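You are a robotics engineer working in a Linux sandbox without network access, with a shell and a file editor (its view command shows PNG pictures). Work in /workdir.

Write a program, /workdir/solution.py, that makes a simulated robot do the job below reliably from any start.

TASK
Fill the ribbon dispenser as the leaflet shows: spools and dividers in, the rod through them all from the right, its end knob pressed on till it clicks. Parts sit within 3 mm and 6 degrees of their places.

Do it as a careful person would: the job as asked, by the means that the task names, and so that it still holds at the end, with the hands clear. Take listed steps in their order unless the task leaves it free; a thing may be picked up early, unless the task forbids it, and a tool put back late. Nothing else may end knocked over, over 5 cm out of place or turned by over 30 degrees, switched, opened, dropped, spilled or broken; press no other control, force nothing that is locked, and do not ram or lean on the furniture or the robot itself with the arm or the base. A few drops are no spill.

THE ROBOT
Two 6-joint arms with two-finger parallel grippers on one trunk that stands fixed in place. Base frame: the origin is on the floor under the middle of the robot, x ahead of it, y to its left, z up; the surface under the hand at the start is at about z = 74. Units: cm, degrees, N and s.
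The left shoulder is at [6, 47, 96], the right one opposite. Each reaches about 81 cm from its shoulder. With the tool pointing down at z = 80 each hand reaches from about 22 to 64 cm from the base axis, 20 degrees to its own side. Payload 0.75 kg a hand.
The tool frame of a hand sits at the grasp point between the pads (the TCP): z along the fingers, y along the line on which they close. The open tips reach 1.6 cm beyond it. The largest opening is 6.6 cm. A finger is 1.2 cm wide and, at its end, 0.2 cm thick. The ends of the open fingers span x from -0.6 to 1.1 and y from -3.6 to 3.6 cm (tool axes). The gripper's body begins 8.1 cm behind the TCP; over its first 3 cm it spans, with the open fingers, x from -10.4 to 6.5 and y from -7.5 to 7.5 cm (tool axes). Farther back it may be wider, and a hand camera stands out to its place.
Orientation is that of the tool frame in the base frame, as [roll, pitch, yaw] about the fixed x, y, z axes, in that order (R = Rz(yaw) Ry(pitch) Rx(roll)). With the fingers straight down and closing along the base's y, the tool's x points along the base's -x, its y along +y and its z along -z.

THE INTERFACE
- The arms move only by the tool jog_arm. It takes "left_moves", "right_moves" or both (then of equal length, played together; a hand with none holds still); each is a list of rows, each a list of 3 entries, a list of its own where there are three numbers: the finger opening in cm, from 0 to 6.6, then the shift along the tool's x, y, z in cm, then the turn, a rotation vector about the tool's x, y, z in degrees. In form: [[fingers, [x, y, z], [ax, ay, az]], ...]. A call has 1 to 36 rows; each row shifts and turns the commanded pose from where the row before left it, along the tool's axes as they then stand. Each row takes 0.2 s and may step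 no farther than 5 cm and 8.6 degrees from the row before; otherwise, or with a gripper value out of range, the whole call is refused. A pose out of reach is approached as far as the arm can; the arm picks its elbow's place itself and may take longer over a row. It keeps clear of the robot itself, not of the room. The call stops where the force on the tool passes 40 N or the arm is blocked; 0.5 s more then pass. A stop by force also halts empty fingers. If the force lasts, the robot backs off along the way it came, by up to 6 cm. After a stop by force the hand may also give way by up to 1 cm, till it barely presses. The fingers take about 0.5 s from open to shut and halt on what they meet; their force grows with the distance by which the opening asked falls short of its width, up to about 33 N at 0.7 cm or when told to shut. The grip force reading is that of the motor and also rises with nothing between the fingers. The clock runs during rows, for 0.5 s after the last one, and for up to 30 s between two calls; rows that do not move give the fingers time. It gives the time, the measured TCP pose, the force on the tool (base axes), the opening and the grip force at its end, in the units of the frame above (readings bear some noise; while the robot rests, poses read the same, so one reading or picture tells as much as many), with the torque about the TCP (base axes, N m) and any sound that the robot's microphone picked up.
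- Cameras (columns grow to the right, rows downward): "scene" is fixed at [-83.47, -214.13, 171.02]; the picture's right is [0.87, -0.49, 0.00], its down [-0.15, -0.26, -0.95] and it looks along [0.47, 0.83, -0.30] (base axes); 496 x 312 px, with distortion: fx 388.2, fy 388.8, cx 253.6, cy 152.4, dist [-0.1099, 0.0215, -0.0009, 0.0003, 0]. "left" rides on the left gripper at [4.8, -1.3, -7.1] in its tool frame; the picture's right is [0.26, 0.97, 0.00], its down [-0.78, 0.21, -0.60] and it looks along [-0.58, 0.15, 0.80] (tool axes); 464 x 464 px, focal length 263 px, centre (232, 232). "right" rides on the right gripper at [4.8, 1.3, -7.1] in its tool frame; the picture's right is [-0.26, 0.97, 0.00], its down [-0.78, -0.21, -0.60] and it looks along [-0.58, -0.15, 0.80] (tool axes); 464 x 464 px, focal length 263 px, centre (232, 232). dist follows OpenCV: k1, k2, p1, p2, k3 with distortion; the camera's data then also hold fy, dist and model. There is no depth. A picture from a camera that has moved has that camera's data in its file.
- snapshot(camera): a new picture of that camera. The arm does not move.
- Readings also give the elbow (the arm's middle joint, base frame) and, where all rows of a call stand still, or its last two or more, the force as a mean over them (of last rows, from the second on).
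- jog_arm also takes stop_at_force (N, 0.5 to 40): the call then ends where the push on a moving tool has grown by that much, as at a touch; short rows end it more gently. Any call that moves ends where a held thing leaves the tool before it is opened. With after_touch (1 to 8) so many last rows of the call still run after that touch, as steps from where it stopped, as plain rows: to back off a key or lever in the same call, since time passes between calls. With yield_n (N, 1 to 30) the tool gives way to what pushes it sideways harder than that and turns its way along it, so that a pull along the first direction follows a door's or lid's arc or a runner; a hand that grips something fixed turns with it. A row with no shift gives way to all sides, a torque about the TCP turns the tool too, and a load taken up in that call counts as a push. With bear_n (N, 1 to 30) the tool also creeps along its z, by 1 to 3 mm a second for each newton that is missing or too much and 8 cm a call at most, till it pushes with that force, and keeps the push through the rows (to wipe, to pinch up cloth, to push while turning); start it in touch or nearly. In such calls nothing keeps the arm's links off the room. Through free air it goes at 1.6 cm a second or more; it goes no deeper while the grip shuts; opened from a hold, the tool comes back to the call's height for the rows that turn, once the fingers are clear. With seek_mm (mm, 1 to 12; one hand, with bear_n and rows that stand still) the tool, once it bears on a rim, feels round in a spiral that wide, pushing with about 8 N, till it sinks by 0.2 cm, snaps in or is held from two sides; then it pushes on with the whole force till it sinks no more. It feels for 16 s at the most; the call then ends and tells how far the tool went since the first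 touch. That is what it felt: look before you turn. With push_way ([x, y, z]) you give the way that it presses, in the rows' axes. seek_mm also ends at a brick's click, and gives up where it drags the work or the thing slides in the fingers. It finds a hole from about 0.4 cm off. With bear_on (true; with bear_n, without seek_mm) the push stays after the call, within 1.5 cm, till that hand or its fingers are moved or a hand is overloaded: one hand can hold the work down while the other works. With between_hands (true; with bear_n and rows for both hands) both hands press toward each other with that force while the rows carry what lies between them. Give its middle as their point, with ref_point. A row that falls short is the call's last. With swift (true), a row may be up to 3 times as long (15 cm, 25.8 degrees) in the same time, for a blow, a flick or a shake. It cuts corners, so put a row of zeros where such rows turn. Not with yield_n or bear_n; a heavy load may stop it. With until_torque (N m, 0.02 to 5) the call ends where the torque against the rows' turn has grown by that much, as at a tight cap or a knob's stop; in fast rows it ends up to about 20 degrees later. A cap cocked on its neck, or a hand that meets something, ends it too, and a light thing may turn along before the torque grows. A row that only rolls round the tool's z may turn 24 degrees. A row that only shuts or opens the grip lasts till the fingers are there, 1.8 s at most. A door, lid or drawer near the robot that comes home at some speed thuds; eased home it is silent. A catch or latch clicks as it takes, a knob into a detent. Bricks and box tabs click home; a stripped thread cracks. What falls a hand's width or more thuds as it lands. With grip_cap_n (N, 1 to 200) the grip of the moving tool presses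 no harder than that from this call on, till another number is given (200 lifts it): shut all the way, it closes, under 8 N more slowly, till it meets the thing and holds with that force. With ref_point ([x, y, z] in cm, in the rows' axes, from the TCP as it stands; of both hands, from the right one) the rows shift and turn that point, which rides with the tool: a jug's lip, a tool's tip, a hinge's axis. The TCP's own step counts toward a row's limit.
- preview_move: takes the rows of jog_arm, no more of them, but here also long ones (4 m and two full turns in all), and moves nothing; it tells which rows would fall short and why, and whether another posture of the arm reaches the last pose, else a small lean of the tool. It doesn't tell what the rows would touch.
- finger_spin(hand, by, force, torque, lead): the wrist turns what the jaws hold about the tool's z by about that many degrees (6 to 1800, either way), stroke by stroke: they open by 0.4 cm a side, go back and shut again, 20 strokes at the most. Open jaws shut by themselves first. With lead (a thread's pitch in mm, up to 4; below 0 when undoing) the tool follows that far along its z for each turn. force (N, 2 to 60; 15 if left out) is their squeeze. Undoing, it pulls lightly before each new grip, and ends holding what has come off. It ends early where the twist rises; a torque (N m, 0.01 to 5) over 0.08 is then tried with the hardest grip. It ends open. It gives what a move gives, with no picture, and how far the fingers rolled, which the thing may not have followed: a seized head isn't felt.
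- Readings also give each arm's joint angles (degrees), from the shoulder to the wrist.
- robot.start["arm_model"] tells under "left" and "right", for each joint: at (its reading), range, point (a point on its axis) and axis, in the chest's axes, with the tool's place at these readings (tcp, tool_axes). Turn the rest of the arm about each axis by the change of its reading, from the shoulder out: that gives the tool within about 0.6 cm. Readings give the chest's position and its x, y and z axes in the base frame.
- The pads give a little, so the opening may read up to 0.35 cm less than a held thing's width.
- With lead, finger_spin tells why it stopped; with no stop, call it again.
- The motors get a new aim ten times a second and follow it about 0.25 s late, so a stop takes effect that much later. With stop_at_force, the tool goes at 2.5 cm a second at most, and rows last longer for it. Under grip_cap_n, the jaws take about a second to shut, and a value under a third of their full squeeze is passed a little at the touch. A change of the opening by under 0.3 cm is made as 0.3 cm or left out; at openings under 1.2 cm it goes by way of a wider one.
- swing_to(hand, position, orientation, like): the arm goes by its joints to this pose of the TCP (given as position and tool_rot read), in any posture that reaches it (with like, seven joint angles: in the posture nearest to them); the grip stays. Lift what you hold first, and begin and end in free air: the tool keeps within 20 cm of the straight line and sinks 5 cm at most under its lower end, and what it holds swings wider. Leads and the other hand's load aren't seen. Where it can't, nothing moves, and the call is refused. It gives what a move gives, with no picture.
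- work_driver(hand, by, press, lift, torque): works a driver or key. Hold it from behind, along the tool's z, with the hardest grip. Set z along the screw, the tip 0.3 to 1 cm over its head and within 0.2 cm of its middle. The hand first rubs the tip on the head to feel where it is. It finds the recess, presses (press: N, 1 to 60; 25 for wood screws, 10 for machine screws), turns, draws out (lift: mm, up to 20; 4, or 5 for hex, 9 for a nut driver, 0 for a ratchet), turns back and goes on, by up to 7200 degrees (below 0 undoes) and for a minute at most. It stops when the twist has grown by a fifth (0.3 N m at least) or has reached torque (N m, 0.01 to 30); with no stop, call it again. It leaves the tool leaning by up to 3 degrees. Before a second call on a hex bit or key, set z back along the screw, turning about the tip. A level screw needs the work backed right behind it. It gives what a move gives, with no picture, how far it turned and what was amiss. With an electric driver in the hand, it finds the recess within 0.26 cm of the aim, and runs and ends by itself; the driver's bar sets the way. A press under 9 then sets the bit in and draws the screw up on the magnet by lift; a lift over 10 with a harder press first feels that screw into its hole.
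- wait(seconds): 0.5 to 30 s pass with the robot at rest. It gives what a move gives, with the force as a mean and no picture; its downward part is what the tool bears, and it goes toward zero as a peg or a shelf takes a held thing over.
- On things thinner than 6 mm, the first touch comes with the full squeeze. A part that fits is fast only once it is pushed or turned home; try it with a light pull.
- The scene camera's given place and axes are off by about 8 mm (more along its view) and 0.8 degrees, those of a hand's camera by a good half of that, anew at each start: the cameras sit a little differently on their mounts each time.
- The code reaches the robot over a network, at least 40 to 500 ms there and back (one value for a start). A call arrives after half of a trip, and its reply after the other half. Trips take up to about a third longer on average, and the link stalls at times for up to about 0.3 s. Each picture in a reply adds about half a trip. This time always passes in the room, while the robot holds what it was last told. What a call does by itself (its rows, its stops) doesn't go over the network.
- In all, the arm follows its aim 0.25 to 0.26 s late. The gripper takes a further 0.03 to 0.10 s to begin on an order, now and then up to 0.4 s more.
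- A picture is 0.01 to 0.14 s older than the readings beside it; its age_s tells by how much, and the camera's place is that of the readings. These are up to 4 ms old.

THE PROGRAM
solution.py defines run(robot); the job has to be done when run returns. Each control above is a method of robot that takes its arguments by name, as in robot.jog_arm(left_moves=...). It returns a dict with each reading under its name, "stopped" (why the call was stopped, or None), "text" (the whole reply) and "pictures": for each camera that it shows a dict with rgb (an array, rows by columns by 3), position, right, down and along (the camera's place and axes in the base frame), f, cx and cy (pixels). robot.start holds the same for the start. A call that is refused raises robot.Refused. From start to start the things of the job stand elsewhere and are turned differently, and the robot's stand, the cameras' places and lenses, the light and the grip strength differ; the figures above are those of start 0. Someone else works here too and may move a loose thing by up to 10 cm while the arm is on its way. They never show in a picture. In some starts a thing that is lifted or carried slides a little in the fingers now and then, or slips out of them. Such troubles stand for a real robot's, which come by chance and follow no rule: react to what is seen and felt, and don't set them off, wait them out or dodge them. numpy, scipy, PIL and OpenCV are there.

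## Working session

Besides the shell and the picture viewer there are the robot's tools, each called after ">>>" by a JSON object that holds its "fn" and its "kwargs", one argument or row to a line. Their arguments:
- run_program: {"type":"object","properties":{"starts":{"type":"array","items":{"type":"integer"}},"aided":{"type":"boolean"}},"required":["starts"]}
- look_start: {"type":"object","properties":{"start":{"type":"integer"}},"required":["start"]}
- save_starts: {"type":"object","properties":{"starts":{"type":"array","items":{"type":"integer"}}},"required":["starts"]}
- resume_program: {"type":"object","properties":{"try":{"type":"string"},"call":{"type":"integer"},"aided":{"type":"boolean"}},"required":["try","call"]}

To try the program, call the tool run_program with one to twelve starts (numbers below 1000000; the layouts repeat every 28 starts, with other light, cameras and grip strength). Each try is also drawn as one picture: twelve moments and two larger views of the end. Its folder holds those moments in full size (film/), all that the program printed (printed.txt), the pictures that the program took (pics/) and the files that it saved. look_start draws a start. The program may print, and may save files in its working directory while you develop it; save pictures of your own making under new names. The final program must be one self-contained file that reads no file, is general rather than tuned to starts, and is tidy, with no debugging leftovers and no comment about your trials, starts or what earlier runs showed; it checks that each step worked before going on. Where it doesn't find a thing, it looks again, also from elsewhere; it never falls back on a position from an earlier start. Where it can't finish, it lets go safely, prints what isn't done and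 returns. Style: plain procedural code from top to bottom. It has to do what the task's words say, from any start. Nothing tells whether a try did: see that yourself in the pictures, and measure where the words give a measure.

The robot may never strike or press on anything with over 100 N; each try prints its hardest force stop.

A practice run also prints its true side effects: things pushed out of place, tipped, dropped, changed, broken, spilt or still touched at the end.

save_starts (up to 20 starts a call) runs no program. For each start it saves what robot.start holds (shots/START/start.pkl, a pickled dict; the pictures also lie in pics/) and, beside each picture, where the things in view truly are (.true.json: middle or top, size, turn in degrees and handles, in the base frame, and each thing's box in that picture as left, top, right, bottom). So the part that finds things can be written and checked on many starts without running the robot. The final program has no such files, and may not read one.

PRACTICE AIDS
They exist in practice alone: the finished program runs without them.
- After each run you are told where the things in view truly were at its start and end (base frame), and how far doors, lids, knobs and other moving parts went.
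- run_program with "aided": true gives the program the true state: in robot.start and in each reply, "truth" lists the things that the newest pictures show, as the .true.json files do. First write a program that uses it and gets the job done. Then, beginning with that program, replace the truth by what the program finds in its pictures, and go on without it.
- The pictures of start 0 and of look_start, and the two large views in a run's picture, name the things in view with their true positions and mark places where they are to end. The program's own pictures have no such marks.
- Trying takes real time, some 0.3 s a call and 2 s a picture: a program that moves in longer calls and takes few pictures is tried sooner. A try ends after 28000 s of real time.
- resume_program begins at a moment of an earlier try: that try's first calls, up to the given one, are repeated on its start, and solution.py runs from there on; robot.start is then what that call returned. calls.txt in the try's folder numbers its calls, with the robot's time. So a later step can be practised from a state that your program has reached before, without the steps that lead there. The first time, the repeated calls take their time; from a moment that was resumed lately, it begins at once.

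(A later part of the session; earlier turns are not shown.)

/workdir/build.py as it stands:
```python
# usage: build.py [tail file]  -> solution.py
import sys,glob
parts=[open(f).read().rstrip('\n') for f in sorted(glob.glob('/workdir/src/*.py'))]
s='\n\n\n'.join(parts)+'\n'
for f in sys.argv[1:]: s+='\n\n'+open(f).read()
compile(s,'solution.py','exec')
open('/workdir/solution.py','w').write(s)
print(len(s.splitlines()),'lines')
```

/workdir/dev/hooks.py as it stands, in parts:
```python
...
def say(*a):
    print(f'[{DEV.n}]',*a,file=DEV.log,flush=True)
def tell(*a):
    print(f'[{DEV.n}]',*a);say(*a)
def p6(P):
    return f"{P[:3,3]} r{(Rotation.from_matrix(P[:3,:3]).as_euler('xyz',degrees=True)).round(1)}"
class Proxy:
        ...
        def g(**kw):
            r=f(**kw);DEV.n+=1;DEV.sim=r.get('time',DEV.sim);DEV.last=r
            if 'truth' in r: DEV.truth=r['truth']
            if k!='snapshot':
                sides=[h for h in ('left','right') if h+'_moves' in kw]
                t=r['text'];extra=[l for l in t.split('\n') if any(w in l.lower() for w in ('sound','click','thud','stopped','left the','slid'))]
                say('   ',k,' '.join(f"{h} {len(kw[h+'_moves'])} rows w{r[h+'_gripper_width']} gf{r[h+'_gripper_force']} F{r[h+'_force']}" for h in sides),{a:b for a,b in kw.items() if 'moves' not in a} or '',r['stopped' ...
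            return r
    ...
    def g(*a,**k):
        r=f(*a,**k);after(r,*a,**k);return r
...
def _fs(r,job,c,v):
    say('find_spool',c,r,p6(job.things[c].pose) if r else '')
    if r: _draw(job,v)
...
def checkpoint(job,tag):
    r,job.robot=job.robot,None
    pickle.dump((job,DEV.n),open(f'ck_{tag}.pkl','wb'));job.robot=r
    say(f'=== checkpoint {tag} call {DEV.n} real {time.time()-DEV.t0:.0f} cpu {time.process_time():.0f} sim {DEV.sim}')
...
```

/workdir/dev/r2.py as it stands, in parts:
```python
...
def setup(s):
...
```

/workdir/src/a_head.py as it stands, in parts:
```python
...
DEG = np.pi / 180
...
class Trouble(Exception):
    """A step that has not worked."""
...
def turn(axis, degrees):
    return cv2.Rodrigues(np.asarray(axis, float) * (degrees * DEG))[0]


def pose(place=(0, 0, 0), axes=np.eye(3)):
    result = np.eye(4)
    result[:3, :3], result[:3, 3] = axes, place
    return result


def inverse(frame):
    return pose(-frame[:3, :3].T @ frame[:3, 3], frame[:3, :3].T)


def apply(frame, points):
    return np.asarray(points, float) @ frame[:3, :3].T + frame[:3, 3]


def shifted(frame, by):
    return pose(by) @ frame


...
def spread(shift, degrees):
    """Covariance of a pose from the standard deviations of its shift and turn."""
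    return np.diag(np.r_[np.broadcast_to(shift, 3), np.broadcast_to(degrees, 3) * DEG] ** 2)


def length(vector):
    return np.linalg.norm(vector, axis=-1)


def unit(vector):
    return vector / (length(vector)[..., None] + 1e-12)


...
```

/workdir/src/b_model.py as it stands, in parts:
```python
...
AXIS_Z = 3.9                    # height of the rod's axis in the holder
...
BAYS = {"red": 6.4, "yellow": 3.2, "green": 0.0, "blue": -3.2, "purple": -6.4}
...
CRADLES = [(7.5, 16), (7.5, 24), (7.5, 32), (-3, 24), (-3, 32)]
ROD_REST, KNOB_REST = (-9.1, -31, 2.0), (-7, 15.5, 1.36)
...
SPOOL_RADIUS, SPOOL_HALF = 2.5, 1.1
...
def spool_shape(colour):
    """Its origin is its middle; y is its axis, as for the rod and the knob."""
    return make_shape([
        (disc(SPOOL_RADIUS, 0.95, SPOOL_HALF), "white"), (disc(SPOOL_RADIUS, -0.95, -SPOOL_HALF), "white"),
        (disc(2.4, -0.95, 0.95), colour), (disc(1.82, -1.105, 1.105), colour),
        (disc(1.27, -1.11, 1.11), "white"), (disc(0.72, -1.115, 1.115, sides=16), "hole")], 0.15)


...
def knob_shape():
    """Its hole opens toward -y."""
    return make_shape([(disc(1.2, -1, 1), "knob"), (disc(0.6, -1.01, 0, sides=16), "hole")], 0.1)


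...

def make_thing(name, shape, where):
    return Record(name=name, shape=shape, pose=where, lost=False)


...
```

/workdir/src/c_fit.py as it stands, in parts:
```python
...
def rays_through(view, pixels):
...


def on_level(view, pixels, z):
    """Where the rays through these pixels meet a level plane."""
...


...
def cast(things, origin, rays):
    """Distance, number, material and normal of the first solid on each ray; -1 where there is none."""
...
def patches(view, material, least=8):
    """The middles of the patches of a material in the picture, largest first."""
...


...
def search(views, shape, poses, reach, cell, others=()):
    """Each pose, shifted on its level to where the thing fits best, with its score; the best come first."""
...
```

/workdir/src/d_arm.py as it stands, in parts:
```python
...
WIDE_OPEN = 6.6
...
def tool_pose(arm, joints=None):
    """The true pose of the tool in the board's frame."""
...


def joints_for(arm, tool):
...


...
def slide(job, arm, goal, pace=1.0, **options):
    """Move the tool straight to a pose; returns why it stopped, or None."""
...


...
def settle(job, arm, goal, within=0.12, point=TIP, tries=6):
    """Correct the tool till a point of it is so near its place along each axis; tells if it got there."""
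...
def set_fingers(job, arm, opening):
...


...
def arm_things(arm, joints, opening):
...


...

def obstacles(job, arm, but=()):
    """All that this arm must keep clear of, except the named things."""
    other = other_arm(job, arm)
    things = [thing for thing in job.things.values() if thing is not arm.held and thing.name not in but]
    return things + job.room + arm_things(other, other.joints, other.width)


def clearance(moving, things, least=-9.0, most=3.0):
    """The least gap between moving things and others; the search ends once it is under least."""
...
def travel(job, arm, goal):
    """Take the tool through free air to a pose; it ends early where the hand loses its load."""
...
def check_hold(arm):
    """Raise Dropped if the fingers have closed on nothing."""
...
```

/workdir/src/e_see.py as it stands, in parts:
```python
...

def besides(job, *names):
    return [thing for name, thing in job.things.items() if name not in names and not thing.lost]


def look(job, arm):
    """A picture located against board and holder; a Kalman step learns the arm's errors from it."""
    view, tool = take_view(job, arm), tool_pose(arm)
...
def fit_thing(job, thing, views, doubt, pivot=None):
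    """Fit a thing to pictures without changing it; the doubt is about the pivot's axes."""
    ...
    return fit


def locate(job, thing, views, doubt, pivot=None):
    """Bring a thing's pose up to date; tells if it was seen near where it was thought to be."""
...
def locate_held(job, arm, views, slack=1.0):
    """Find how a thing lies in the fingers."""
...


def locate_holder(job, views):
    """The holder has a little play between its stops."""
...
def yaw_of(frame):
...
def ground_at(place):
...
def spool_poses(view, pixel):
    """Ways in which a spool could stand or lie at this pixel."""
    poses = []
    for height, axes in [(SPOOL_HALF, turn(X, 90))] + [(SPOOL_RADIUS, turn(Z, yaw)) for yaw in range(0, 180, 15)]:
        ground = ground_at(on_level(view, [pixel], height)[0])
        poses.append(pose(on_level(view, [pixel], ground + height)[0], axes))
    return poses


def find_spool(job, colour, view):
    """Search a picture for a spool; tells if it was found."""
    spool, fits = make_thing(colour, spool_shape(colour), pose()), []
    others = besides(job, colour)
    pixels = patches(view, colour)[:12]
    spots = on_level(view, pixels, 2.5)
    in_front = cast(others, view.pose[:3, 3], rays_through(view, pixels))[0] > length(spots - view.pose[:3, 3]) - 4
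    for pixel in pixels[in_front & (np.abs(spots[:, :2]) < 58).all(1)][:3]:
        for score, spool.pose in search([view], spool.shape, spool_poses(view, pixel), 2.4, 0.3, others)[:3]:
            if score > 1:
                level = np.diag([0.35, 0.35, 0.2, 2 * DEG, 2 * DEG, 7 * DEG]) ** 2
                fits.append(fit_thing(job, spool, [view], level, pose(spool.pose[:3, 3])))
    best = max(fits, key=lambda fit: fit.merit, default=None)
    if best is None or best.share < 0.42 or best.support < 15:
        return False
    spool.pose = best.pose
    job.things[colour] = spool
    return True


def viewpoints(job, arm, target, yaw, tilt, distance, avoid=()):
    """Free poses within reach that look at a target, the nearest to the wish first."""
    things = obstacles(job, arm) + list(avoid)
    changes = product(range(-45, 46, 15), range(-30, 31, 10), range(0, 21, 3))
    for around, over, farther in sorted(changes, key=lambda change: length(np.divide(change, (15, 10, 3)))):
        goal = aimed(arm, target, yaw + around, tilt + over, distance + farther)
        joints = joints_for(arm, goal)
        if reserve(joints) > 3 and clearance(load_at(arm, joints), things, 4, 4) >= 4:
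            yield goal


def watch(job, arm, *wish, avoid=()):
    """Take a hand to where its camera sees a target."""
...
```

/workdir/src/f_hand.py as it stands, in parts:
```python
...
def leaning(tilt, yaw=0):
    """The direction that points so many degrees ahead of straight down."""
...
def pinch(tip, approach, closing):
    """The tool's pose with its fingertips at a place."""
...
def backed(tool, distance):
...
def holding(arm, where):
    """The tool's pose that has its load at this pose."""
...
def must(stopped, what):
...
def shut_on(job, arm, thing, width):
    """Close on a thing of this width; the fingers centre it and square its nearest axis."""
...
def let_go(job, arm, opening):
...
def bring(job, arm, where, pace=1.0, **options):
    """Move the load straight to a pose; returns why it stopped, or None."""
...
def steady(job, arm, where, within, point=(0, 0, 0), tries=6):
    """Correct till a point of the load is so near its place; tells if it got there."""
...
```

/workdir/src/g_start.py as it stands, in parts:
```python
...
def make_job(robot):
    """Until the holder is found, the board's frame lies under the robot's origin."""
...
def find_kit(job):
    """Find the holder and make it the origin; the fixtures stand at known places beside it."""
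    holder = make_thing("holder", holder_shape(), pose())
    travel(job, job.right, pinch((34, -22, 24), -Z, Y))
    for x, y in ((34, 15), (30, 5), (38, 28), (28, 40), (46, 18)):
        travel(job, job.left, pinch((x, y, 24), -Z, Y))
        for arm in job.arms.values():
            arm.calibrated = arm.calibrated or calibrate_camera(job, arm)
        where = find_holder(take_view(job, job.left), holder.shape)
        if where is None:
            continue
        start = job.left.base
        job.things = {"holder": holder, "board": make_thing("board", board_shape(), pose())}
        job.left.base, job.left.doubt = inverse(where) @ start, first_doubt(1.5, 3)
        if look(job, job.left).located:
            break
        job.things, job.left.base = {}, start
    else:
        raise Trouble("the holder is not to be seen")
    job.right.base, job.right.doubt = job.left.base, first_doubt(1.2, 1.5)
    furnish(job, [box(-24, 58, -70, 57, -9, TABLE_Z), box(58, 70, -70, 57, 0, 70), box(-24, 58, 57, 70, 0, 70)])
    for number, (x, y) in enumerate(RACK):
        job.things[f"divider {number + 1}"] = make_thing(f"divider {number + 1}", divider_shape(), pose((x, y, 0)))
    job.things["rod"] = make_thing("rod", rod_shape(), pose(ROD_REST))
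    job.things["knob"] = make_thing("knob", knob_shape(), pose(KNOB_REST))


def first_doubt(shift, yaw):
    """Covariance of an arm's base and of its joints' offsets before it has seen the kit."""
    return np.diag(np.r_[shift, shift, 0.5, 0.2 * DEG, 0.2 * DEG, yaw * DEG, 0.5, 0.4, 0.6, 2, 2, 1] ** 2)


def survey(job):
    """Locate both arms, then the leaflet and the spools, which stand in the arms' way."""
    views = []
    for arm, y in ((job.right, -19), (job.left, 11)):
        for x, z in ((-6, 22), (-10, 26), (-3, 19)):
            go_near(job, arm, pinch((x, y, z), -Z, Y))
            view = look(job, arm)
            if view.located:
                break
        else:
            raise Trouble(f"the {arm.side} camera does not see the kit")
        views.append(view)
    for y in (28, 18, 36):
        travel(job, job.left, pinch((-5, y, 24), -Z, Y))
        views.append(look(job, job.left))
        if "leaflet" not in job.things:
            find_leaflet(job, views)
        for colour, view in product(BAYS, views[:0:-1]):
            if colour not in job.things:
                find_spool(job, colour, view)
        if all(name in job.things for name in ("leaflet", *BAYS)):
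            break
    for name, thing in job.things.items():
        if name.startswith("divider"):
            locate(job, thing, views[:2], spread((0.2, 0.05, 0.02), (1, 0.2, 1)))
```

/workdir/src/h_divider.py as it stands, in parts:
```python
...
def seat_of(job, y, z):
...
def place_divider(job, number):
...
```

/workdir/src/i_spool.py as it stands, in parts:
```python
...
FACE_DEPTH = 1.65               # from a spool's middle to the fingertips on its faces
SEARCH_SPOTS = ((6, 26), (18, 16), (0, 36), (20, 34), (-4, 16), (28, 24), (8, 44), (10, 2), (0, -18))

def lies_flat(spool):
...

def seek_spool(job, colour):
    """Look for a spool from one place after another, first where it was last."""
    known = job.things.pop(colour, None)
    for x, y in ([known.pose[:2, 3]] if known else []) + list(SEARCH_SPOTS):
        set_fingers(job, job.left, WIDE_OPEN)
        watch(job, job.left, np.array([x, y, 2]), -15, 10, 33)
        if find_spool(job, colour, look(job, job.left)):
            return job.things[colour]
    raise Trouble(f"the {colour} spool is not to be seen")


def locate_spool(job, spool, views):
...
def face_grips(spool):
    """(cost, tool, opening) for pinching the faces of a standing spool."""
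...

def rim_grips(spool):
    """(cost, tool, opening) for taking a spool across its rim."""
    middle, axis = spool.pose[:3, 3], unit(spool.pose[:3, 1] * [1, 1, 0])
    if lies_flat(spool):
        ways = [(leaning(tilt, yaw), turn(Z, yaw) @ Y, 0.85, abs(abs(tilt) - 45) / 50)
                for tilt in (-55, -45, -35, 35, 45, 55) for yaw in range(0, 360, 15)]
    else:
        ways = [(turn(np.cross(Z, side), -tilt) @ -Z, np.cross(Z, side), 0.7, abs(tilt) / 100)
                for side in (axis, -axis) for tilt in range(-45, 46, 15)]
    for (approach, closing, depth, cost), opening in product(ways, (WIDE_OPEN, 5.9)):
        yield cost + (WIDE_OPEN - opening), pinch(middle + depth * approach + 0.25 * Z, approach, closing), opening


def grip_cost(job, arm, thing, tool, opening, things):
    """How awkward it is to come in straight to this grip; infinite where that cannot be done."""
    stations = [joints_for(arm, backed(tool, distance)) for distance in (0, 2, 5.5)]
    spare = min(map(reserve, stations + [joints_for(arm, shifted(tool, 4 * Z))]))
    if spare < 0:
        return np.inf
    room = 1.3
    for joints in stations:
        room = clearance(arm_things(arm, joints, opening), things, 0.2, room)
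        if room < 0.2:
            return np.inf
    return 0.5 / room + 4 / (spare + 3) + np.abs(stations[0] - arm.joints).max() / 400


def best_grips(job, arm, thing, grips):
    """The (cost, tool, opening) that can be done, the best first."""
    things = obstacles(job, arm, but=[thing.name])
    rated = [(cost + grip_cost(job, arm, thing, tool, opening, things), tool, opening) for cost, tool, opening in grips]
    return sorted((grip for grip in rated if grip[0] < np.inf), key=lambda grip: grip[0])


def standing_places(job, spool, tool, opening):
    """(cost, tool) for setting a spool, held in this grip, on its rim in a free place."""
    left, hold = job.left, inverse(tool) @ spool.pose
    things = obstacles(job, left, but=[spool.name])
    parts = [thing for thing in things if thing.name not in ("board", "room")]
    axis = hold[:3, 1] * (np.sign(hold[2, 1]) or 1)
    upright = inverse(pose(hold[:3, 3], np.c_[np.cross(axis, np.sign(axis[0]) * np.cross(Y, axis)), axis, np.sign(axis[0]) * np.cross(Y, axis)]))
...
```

View /workdir/v/a.png

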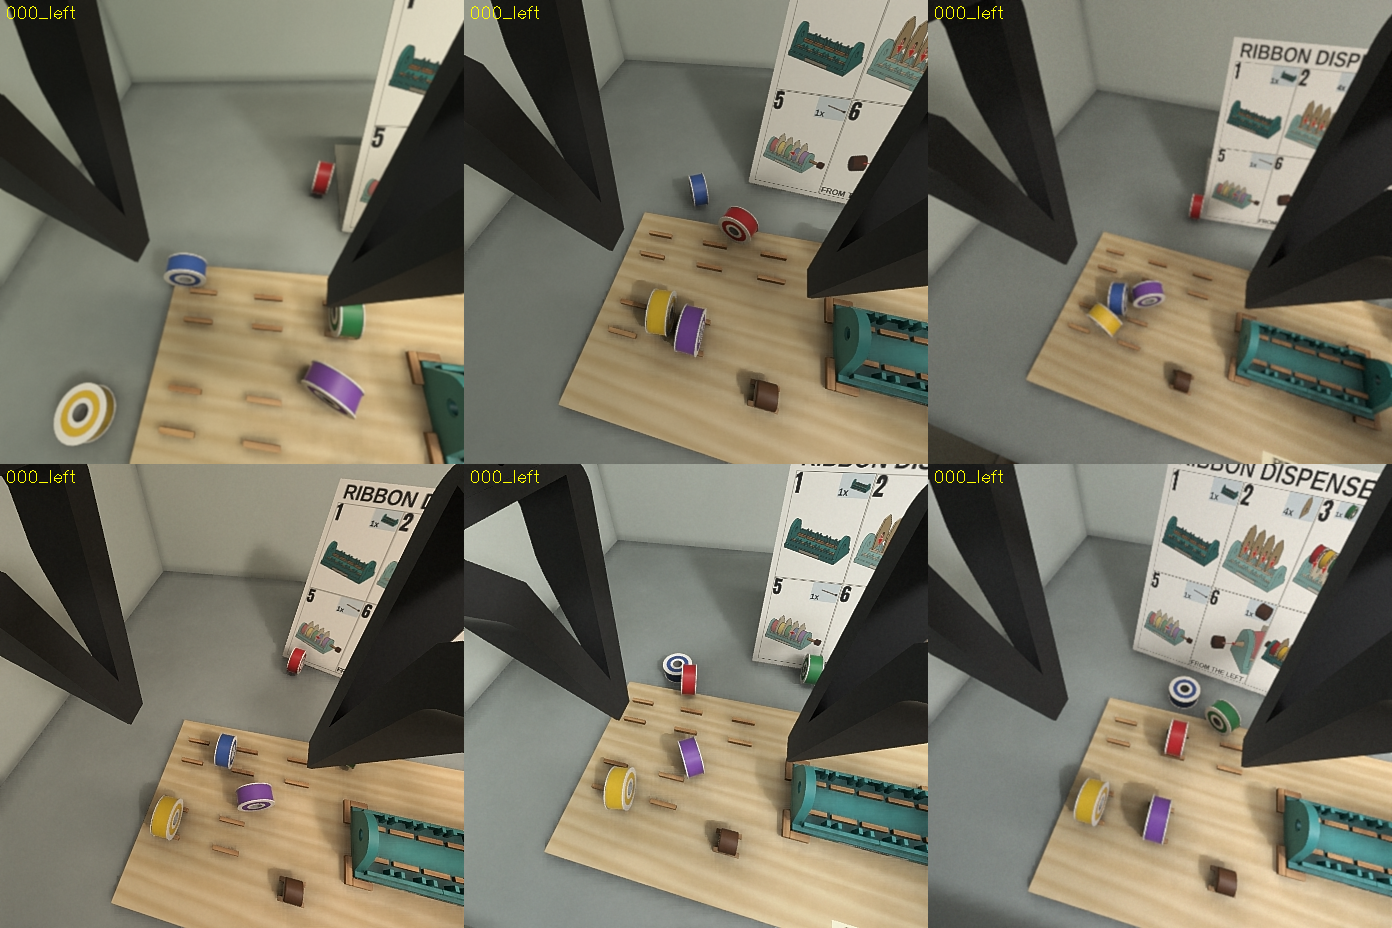

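```bash
cd /workdir && python3 - <<'E'
p='/workdir/src/i_spool.py';s=open(p).read()
s=s[:s.index('def rim_grips')]+'''def rim_grips(spool):
    """(cost, tool, opening) for taking a spool across its rim."""
    middle, axis = spool.pose[:3, 3], unit(spool.pose[:3, 1] * [1, 1, 0])
    if lies_flat(spool):
        ways = [(turn(Z, yaw), tilt, abs(abs(tilt) - 45) / 50)
                for tilt in (-55, -45, -35, 35, 45, 55) for yaw in range(0, 360, 15)]
    else:
        ways = [(turn(side, roll) @ np.c_[side, np.cross(Z, side), Z], tilt, (abs(tilt) + 2 * abs(roll)) / 100)
                for side in (axis, -axis) for tilt in range(-45, 46, 15) for roll in range(-30, 31, 15)]
    for (axes, tilt, cost), opening in product(ways, (WIDE_OPEN, 5.9)):
        approach = axes @ leaning(tilt)
        tip = middle + 0.8 * approach + 0.25 * abs(np.sin(tilt * DEG)) * axes[:, 2]
        yield cost + (WIDE_OPEN - opening), pinch(tip, approach, axes[:, 1]), opening


def grip_cost(arm, tool, opening, things):
    """How awkward it is to come in straight to this grip; infinite where that cannot be done."""
    stations = [joints_for(arm, backed(tool, distance)) for distance in (0, 2, 5.5)]
    spare = min(map(reserve, stations + [joints_for(arm, shifted(tool, 4 * Z))]))
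    if spare < 0:
        return np.inf
    room = 1.3
    for joints in stations:
        room = clearance(arm_things(arm, joints, opening), things, 0.2, room)
        if room < 0.2:
            return np.inf
    return 0.5 / room + 4 / (spare + 3) + np.abs(stations[0] - arm.joints).max() / 400


def best_grips(job, arm, thing, grips):
    """The (cost, tool, opening) that can be done, the best first."""
    things = obstacles(job, arm, but=[thing.name])
    rated = [(cost + grip_cost(arm, tool, opening, things), tool, opening) for cost, tool, opening in grips]
    return sorted((grip for grip in rated if grip[0] < np.inf), key=lambda grip: grip[0])


def upright_hold(hold):
    """The same hold on a spool's rim, its frame spun so that x runs across the fingers and z toward the hand."""
    axis = hold[:3, 1]
    across = unit(Y - axis * axis[1])
    across *= -np.sign(np.cross(across, axis)[2])
    return pose(hold[:3, 3], np.c_[across, axis, np.cross(across, axis)])


def standing_places(job, spool, hold):
    """(cost, tool, opening) for standing a spool, held by its rim, in a cradle or on the open board."""
    places = [(0, (x, y, 2.7), yaw) for x, y in CRADLES for yaw in (0, 180)]
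    places += [(0.6, (x, y, 2.52), yaw) for x, y in OPEN_SPOTS for yaw in range(0, 360, 30)]
    others = [thing for thing in besides(job, spool.name) if thing.name != "board"]
    for cost, place, yaw in places:
        where = pose(place, turn(Z, yaw))
        room = clearance([make_thing("", spool.shape, where)], others, 1.2)
        if room > 1.2:
            yield cost + 3 / room, where @ inverse(hold), WIDE_OPEN


def take_spool(job, spool, tool, opening, width):
    """Approach a spool by the camera, close on it and lift it."""
    left, grip, planned = job.left, inverse(spool.pose) @ tool, spool.pose[:3, 3]
    set_fingers(job, left, opening)
    travel(job, left, backed(tool, 5.5))
    for distance in (2.2, 0):
        view = look(job, left)
        spool.lost = not (locate_spool(job, spool, [view]) or find_spool(job, spool, view))
        if spool.lost or length(spool.pose[:3, 3] - planned) > 1 or abs(spool.pose[:3, 1] @ tool[:3, :3] @ grip[1, :3]) < 0.98:
            must(slide(job, left, backed(tool, 5.5)), "the retreat")
            raise Trouble(f"the {spool.name} spool is not where it was")
        must(slide(job, left, backed(spool.pose @ grip, distance)), "the approach")
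    settle(job, left, spool.pose @ grip, 0.17)
    shut_on(job, left, spool, width)
    must(bring(job, left, shifted(spool.pose, 4 * Z)), "the lift")


def stand_up(job, spool):
    """Take a spool by its rim and stand it where its faces can be pinched."""
    left, plans = job.left, []
    for cost, tool, opening in best_grips(job, left, spool, rim_grips(spool))[:12]:
        places = best_grips(job, left, spool, standing_places(job, spool, upright_hold(inverse(tool) @ spool.pose)))
        plans += [(cost + place[0], tool, opening) for place in places[:1]]
    if not plans:
        raise Trouble(f"the {spool.name} spool cannot be gripped where it is")
    take_spool(job, spool, *min(plans, key=lambda plan: plan[0])[1:], 4.9)
    locate_held(job, left, [look(job, left)])
    left.hold = upright_hold(left.hold)
    places = best_grips(job, left, spool, standing_places(job, spool, left.hold))
    if not places:
        raise Trouble(f"there is no place to stand the {spool.name} spool")
    where = places[0][1] @ left.hold
    travel(job, left, holding(left, shifted(where, 3.5 * Z)))
    locate_held(job, left, [look(job, left)])
    steady(job, left, shifted(where, 0.8 * Z), 0.2)
    steady(job, left, where, (0.2, 0.2, 0.12), tries=3)
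    let_go(job, left, WIDE_OPEN)
    must(slide(job, left, backed(tool_pose(left), 5.5), 1.5), "the retreat")
    spool.lost = not locate_spool(job, spool, [look(job, left)])


def bay_middle(job, colour):
    """Midway between the faces that bound a bay."""
    into = inverse(job.things["holder"].pose)
    faces = [7.7, -7.7] + [apply(into @ thing.pose, 4 * Z)[1] + side for thing in dividers(job) for side in (0.2, -0.2)]
    return (min(y for y in faces if y > BAYS[colour]) + max(y for y in faces if y < BAYS[colour])) / 2


def lay_spool(job, spool):
    """Guide a spool in between the dividers and let it go where the fingers have no more room."""
    left = job.left
    release = pinch(RELEASE[0], leaning(RELEASE[1]), Y)
    travel(job, left, seat_of(job, BAYS[spool.name], 0) @ backed(release, 5.2))
    view = look(job, left)
    locate_holder(job, [view])
    locate_held(job, left, [view])
    for thing in dividers(job):
        locate(job, thing, [view], spread((0.03, 0.03, 0.01), (1, 0.1, 0.3)))
    for distance in (4.8, 2.2, 0):
        goal = seat_of(job, bay_middle(job, spool.name) - left.hold[1, 3], 0) @ backed(release, distance)
        settle(job, left, goal, (0.15, 0.09, 0.15), tries=4)
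        check_hold(left)
    let_go(job, left, 3.0)
    must(slide(job, left, backed(tool_pose(left), 5), 2), "the retreat")
    set_fingers(job, left, 5.0)
    spool.pose = seat_of(job, BAYS[spool.name], AXIS_Z)
    locate(job, spool, [look(job, left)], spread(0.2, (2, 0.1, 2)))


def place_spool(job, colour):
    spool = job.things[colour]
    for _ in range(2):
        if spool.lost:
            seek_spool(job, spool)
        grips = [] if lies_flat(spool) else best_grips(job, job.left, spool, face_grips(spool))
        if grips and grips[0][0] < 2.5:
            break
        stand_up(job, spool)
    take_spool(job, spool, *grips[0][1:], 2 * SPOOL_HALF)
    lay_spool(job, spool)
'''
s=s.replace('''def seek_spool(job, colour):
    """Look for a spool from one place after another, first where it was last."""
    known = job.things.pop(colour, None)
    for x, y in ([known.pose[:2, 3]] if known else []) + list(SEARCH_SPOTS):
        set_fingers(job, job.left, WIDE_OPEN)
        watch(job, job.left, np.array([x, y, 2]), -15, 10, 33)
        if find_spool(job, colour, look(job, job.left)):
            return job.things[colour]
    raise Trouble(f"the {colour} spool is not to be seen")
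''','''def seek_spool(job, spool):
    """Look for a spool from one place after another, first where it was last."""
    set_fingers(job, job.left, WIDE_OPEN)
    for x, y in (spool.pose[:2, 3], *SEARCH_SPOTS):
        watch(job, job.left, np.array([x, y, 2]), -15, 10, 33)
        if find_spool(job, spool, look(job, job.left)):
            return
    raise Trouble(f"the {spool.name} spool is not to be seen")
''')
s=s.replace("SEARCH_SPOTS =","RELEASE = (-2.85, 0, 6.55), 55\nOPEN_SPOTS = ((2.3, 14), (2.3, 20), (2.3, 28), (-8, 20.5), (-8, 28))\nSEARCH_SPOTS =")
open(p,'w').write(s)

p='/workdir/src/e_see.py';s=open(p).read()
a=s.index('def find_spool');b=s.index('def viewpoints')
s=s[:a]+'''def find_spool(job, spool, view):
    """Search a picture for a spool; tells if it was found."""
    others, fits = besides(job, spool.name), []
    pixels = patches(view, spool.name)[:12]
    spots = on_level(view, pixels, 2.5)
    in_front = cast(others, view.pose[:3, 3], rays_through(view, pixels))[0] > length(spots - view.pose[:3, 3]) - 4
    for pixel in pixels[in_front & (np.abs(spots[:, :2]) < 58).all(1)][:3]:
        for score, where in search([view], spool.shape, spool_poses(view, pixel), 2.4, 0.3, others)[:3]:
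            if score > 1:
                guess = make_thing(spool.name, spool.shape, where)
                fits.append(fit_thing(job, guess, [view], spread((0.35, 0.35, 0.2), (2, 2, 7)), pose(where[:3, 3])))
    best = max(fits, key=lambda fit: fit.merit, default=None)
    if best is None or best.share < 0.42 or best.support < 15:
        return False
    spool.pose, spool.lost = best.pose, False
    return True


'''+s[b:]
s=s.replace('''        ground = ground_at(on_level(view, [pixel], height)[0])
        poses.append(pose(on_level(view, [pixel], ground + height)[0], axes))
''','''        middle = on_level(view, [pixel], height)[0]
        for ground in {ground_at(middle + 2 * way) for way in (X, -X, Y, -Y)}:
            poses.append(pose(on_level(view, [pixel], ground + height)[0], axes))
''')
open(p,'w').write(s)

p='/workdir/src/g_start.py';s=open(p).read()
s=s.replace('''    job.things["knob"] = make_thing("knob", knob_shape(), pose(KNOB_REST))
''','''    job.things["knob"] = make_thing("knob", knob_shape(), pose(KNOB_REST))
    for colour in BAYS:
        job.things[colour] = make_thing(colour, spool_shape(colour), pose((*SEARCH_SPOTS[0], 2.5)), lost=True)


def dividers(job):
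    return [thing for name, thing in job.things.items() if name.startswith("divider")]
''')
s=s.replace('''            if colour not in job.things:
                find_spool(job, colour, view)
        if all(name in job.things for name in ("leaflet", *BAYS)):
            break
    for name, thing in job.things.items():
        if name.startswith("divider"):
            locate(job, thing, views[:2], spread((0.2, 0.05, 0.02), (1, 0.2, 1)))
''','''            if job.things[colour].lost:
                find_spool(job, job.things[colour], view)
        if "leaflet" in job.things and not any(thing.lost for thing in job.things.values()):
            break
    for divider in dividers(job):
        locate(job, divider, views[:2], spread((0.2, 0.05, 0.02), (1, 0.2, 1)))
''')
open(p,'w').write(s)
p='/workdir/src/b_model.py';s=open(p).read()
s=s.replace('''def make_thing(name, shape, where):
    return Record(name=name, shape=shape, pose=where, lost=False)''','''def make_thing(name, shape, where, lost=False):
    return Record(name=name, shape=shape, pose=where, lost=lost)''')
open(p,'w').write(s)
p='/workdir/src/d_arm.py';s=open(p).read()
s=s.replace('''    things = [thing for thing in job.things.values() if thing is not arm.held and thing.name not in but]
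''','''    things = [thing for thing in besides(job, *but) if thing is not arm.held]
''')
s=s.replace('''def obstacles(job, arm, but=()):''','''def besides(job, *names):
    """The things whose places are known, except the named ones."""
    return [thing for name, thing in job.things.items() if name not in names and not thing.lost]


def obstacles(job, arm, but=()):''')
open(p,'w').write(s)
p='/workdir/src/e_see.py';s=open(p).read()
s=s.replace('''def besides(job, *names):
    return [thing for name, thing in job.things.items() if name not in names and not thing.lost]


''','')
open(p,'w').write(s)
p='/workdir/dev/hooks.py';s=open(p).read()
s=s.replace("say('find_spool',c,r,p6(job.things[c].pose) if r else '')","say('find_spool',c.name,r,p6(c.pose) if r else '')")
open(p,'w').write(s)
E
cat > dev/r3.py <<'E'
from r2 import *
for s in (1,2,13,18,25,24,10,26,27,23,9):
    job=setup(s);left=job.left
    for c in BAYS:
        if c not in job.things: continue
        spool=job.things[c];g=[] if lies_flat(spool) else best_grips(job,left,spool,face_grips(spool));t0=time.time()
        if not g or g[0][0]>2:
            plans=[]
            for cost, tool, opening in best_grips(job, left, spool, rim_grips(spool))[:12]:
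                h=upright_hold(inverse(tool) @ spool.pose)
                places = best_grips(job, left, spool, standing_places(job, spool, h))
                plans += [(cost + p[0], tool, opening,p[1],p[1]@h) for p in places[:1]]
            if plans:
                b=min(plans,key=lambda p:p[0]);print(s,c,len(plans),'%.1f'%b[0],b[1][:3,2].round(2),joints_for(left,b[1]).round(),b[2],'->',b[4][:3,3],round(yaw_of(b[4])),joints_for(left,b[3]).round(),'%.1fs'%(time.time()-t0))
            else: print(s,c,'none')
        spool.pose=pose((0,BAYS[c],3.9))
E
cd dev; python3 r3.py
```

```text
1 blue 12 3.9 [ 0.5  0.5 -0.7] [ 19.  42. 102. -75.  41. 126.] 6.6 -> [ 7.5 16.   2.7] 0 [16. 42. 95. 64. 49. 59.] 4.6s
2 red 12 3.7 [ 0.3 -0.6 -0.7] [ 1. 56. 72. 61. 44. 78.] 6.6 -> [ 7.5 32.   2.7] 180 [ 23.  53.  71. -41.  81. 129.] 4.8s
2 blue 12 3.6 [ 0.5 -0.5 -0.7] [-6. 49. 86. 72. 35. 71.] 6.6 -> [-3.  32.   2.7] 180 [ 29.  39. 100. -41.  71. 143.] 5.2s
13 yellow 12 2.6 [ 0.  0. -1.] [ 24.  23. 117.  -0.  40.   5.] 6.6 -> [ 7.5 16.   2.7] 180 [ 32.  44.  77.  -0.  60. 122.] 5.9s
18 yellow 12 2.4 [ 0.  0. -1.] [ 21.  30. 104.  -0.  46. 116.] 6.6 -> [-3.  32.   2.7] 180 [ 16.  26. 110.  -0.  43. 106.] 4.5s
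25 red 11 3.8 [ 0.1 -0.5 -0.8] [ 5. 62. 50. 36. 63. 63.] 6.6 -> [ 7.5 24.   2.7] 180 [ -2.  29. 113.  43.  48.  56.] 3.9s
25 yellow 12 3.7 [-0.6 -0.3 -0.7] [-22.  43. 101.   6.  81.   5.] 6.6 -> [-3.  32.   2.7] 180 [ 30.  28. 127. -45.  60. 155.] 4.3s
24 yellow 12 4.2 [-0.6 -0.3 -0.7] [ -6.  43. 100.  17.  80.  15.] 6.6 -> [ 2.3 20.   2.5] 120 [ 50.  36. 109. -66.  50. 132.] 4.9s
10 blue 12 3.5 [ 0.6  0.3 -0.7] [ 31.  40. 105. -80.  39. 129.] 6.6 -> [ 7.5 24.   2.7] 0 [ -1.  35. 113.  61.  54.  42.] 4.1s
26 red 12 3.6 [-0.  -0.7 -0.7] [ 1. 50. 84. 55. 60. 56.] 6.6 -> [ 7.5 32.   2.7] 180 [ 34.  43.  92. -37.  77. 143.] 5.1s
26 blue 12 3.6 [ 0.5  0.5 -0.7] [ 30.  43. 100. -68.  48. 127.] 6.6 -> [-3.  32.   2.7] 180 [ 44.  35. 113. -33.  71. -25.] 5.0s
27 yellow 12 4.1 [-0.6 -0.3 -0.7] [ -7.  42. 102.  17.  79.  14.] 6.6 -> [ 7.5 24.   2.7] 0 [   6.   40.   99.   60.   54. -127.] 4.3s
23 blue 12 3.5 [ 0.5  0.5 -0.7] [ 20.  42. 102. -75.  42. 126.] 6.6 -> [ 7.5 24.   2.7] 0 [ 5. 40. 99. 60. 54. 52.] 3.8s
9 green 12 3.6 [ 0.6  0.3 -0.7] [ 37.  43.  99. -71.  43. 124.] 6.6 -> [-3.  32.   2.7] 0 [-18.  26. 133.  56.  54.  24.] 4.7s
```

```bash
cd /workdir && cat > dev/main.py <<'E'
def run(robot):
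    job=make_job(Proxy(robot))
    try:
        find_kit(job);survey(job);checkpoint(job,'survey')
        for n in range(4):
            place_divider(job,n);checkpoint(job,f'div{n}')
        travel(job,job.right,pinch((-8,-26,16),-Z,Y))
        for c in BAYS:
            place_spool(job,c);checkpoint(job,c)
    except Exception:
        tell(traceback.format_exc()[-900:])
E
python3 build.py dev/hooks.py dev/main.py
```

```text
1508 lines
```

>>> {"fn": "run_program", "kwargs": {
  "starts": [1]
}}

```text
start 1: the program ran to its end; ended at 567 s after 265 calls; force stops 0; side effects: satin blue is still touched; picture: runs/011_start1/film.png
truly, at the start (base frame, cm): red satin spool middle [58.7, 28.4, 76.5], turned 4.0 degrees; yellow satin spool middle [38.4, 39.3, 77.4], turned -119.0 degrees; green satin spool middle [52.9, 17.1, 77.4], turned 149.0 degrees; blue satin spool middle [56.0, 43.4, 75.1], turned 139.0 degrees; purple satin spool middle [45.1, 31.1, 77.4], turned -107.0 degrees; spool divider middle [50.5, -11.2, 78.8], turned -90.0 degrees; spool divider middle [50.5, -15.7, 78.8], turned -90.0 degrees; spool divider middle [50.5, -20.2, 78.8], turned -90.0 degrees; spool divider middle [50.5, -24.7, 78.8], turned -90.0 degrees; spool rod middle [32.6, -17.8, 76.9], turned -180.0 degrees; end knob middle [34.7, 19.3, 76.3], turned -90.0 degrees; ribbon holder middle [41.7, 3.8, 78.1], turned -90.0 degrees; ribbon dispenser board middle [41.7, 3.8, 75.5], turned -90.0 degrees; leaflet middle [73.5, 1.5, 87.3], turned -94.0 degrees
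truly, at the end (base frame, cm): red satin spool middle [41.8, 10.2, 78.8], turned -90.0 degrees; blue satin spool middle [49.2, 20.1, 77.6], turned 90.0 degrees; purple satin spool middle [45.1, 31.1, 77.4], turned -107.0 degrees; spool divider middle [54.5, 8.3, 77.9], turned 93.0 degrees; spool divider middle [41.8, 5.4, 80.0], turned 90.0 degrees; spool divider middle [41.8, 2.2, 80.0], turned 90.0 degrees; spool divider middle [41.8, -1.0, 80.0], turned 90.0 degrees; spool rod middle [32.6, -17.8, 76.9], turned -180.0 degrees; end knob middle [34.7, 19.3, 76.3], turned -5.0 degrees; ribbon holder middle [41.8, 3.8, 78.1], turned -90.0 degrees; ribbon dispenser board middle [41.7, 3.8, 75.5], turned -90.0 degrees; leaflet middle [73.5, 1.5, 87.3], turned -94.0 degrees
[265] Traceback (most recent call last):
  File "solution.py", line 1506, in run
    place_spool(job,c);checkpoint(job,c)
    ~~~~~~~~~~~^^^^^^^
  File "solution.py", line 1430, in place_spool
    stand_up(job, spool)
    ~~~~~~~~^^^^^^^^^^^^
  File "solution.py", line 1385, in stand_up
    travel(job, left, holding(left, shifted(where, 3.5 * Z)))
    ~~~~~~^^^^^^^^^^^^^^^^^^^^^^^^^^^^^^^^^^^^^^^^^^^^^^^^^^^
  File "solution.py", line 1463, in g
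    r=f(*a,**k);after(r,*a,**k);return r
  File "solution.py", line 837, in travel
    check_hold(arm)
    ~~~~~~~~~~^^^^^
  File "solution.py", line 848, in check_hold
    raise Dropped(f"the {thing.name} slipped out of the {arm.side} hand")
<run_path>.Dropped: the blue slipped out of the left hand
```

```bash
cd /workdir && wc -l src/*; awk '/checkpoint survey/{f=1} f' runs/011_start1/log.txt | grep -v "^\[[0-9]*\] look" | cut -c1-170 | sed -n '1,400p' | awk '/checkpoint div0/{exit} {print}' | tail -42
```

```text
   84 src/a_head.py
  183 src/b_model.py
  282 src/c_fit.py
  295 src/d_arm.py
  195 src/e_see.py
   58 src/f_hand.py
   80 src/g_start.py
   70 src/h_divider.py
  171 src/i_spool.py
 1418 total
[27]   move right miss [-0.12 -0.19 -0.65] 0.9 tip [  7.83 -15.15   7.71] load [  8.62 -15.15   2.35] r[0.1 0.6 0. ]
[29] locate divider 1 True share 0.82 sup 163 step [-0.06 -0.01  0.13] [-0.09  0.25  0.05] -> [  8.72 -15.19   2.35] r[ 0.2  0.9 -0. ]
[30]     jog_arm right 34 rows w0.31 gf33.2 F[0.9, 0.1, 2.3]   
[31]     jog_arm right 7 rows w0.31 gf33.4 F[-0.2, -0.4, 0.9]   
[31]   move right miss [ 0.04  0.02 -0.27] 0.2 tip [-8.46 -2.97 10.12] load [-8.46 -1.99  4.73] r[ 0.   0.1 89.8]
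[33]     jog_arm left 2 rows w1.9 gf0.1 F[1.1, 0.2, 1.2]   
[34]     jog_arm left 6 rows w1.9 gf0.0 F[-2.4, 2.1, 0.8]   
[34]   move left miss [-0.18  0.21 -0.11] 0.6 tip [-8.51  2.88 13.07]
[35] locate divider 1 True share 0.86 sup 103 step [ 0.06  0.04 -0.03] [-0.02  0.05 -0.19] -> [-8.4  -2.18  4.53] r[  0.2  -0.5 -90.3]
[36]     jog_arm left 6 rows w1.9 gf0.0 F[-2.9, 3.5, 0.6]   
[36]   move left miss [ 0.06 -0.02 -0.05] 0.2 tip [-8.35  0.75 11.52]
[37] locate divider 1 True share 0.88 sup 111 step [-0.01  0.01 -0.  ] [ 0.01 -0.46  0.04] -> [-8.43 -2.15  4.5 ] r[  0.2  -0.1 -90.3]
[38]     jog_arm left 6 rows w1.9 gf0.1 F[-3.0, 3.1, 1.6]   
[38]   move left miss [ 0.03 -0.    0.  ] 0.2 tip [-8.42 -1.25  9.9 ]
[39]     jog_arm left 2 rows w0.31 gf33.3 F[-3.2, 4.2, 0.7]   
[40]     jog_arm right 2 rows w1.9 gf0.1 F[-0.2, -1.1, 1.0]   
[41]     jog_arm right 7 rows w1.9 gf0.0 F[1.2, 3.9, -2.3]   
[41]   move right miss [-0.05  0.12  0.04] 0.6 tip [-8.5  -8.34 14.43]
[42]     jog_arm right 2 rows w6.58 gf0.0 F[1.9, 2.2, -2.6]   
[43]     jog_arm right 7 rows w6.58 gf0.0 F[-4.6, -2.4, -0.8]   
[43]   move right miss [-0.08  0.08  0.12] 0.2 tip [-2.56 -8.49 13.99]
[44]     jog_arm left 34 rows w0.31 gf32.7 F[-1.4, 4.8, 0.4]   
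[45]     jog_arm left 8 rows w0.31 gf32.8 F[-1.1, -1.3, 1.3]   
[45]   move left miss [-0.02 -0.15  0.14] 0.4 tip [-0.93  4.65  9.77] load [-0.02  4.63  4.34] r[-0.1  0.  -0.4]
[47] locate holder True share 0.82 sup 607 step [0. 0. 0.] [-0.   -0.   -0.01] -> [0. 0. 0.] r[-0. -0. -0.]
[47] locate divider 1 True share 0.84 sup 216 step [ 0.04 -0.03 -0.03] [ 0.26  0.37 -0.26] -> [-0.13  4.56  4.27] r[-0.5  0.4 -0.4]
[48]     jog_arm left 2 rows w0.31 gf32.9 F[-0.8, 1.0, 1.8]   
[48]   move left miss [-0.02  0.04  0.08] 0.2 tip [-0.88  4.87  9.12] load [-0.04  4.84  3.67] r[ 0.   0.2 -0. ]
[50] locate holder True share 0.81 sup 614 step [-0.  0.  0.] [-0.   -0.    0.01] -> [-0.  0.  0.] r[-0. -0. -0.]
[50] locate divider 1 True share 0.83 sup 212 step [-0.    0.   -0.02] [-0.05  0.08  0.07] -> [-0.06  4.88  3.64] r[0.2 0.3 0. ]
[51]     jog_arm left 6 rows w0.31 gf32.6 F[-1.0, 0.5, 1.6]   
[51]   move left miss [ 0.06 -0.01 -0.04] 0.1 tip [-0.78  4.82  8.04] load [0.06 4.79 2.61] r[-0.   0.1  0.1]
[52]     jog_arm left 2 rows w0.31 gf32.5 F[1.3, -2.3, -1.5]   
[52]   move left miss [ 0.04 -0.01 -0.07] 0.2 tip [-0.81  4.82  8.01] load [0.02 4.78 2.58] r[-0.1  0.2  0.1]
[53]     jog_arm left 6 rows w0.31 gf32.6 F[-7.2, 7.6, 12.3]   
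[53]   move left miss [ 0.13 -0.25  0.88] 1.1 tip [-0.72  4.58  7.55] load [0.23 4.53 2.14] r[-0.1 -1.1 -0.4]
[55] locate holder True share 0.79 sup 643 step [ 0.01 -0.   -0.  ] [-0.  0. -0.] -> [ 0.01  0.   -0.  ] r[-0.  0. -0.]
[55] locate divider 1 True share 0.79 sup 162 step [-0.04  0.07 -0.08] [-1.11 -1.53  0.77] -> [0.28 4.76 2.17] r[ 1.3 -2.6 -0.1]
[56]     jog_arm left 2 rows w1.51 gf0.1 F[0.3, -0.9, -0.4]   
[57]     jog_arm left 6 rows w1.51 gf0.1 F[1.4, -4.0, -2.8]   
[57]   move left miss [ 0.08  0.19 -0.49] 0.7 tip [-4.59  4.79 10.01]
[58] locate divider 1 False share 0.29 sup 38 step [-0.08 -0.02 -0.03] [ 0.09 -1.84 -0.27] -> [0.28 4.76 2.17] r[ 1.3 -2.6 -0.1]
```

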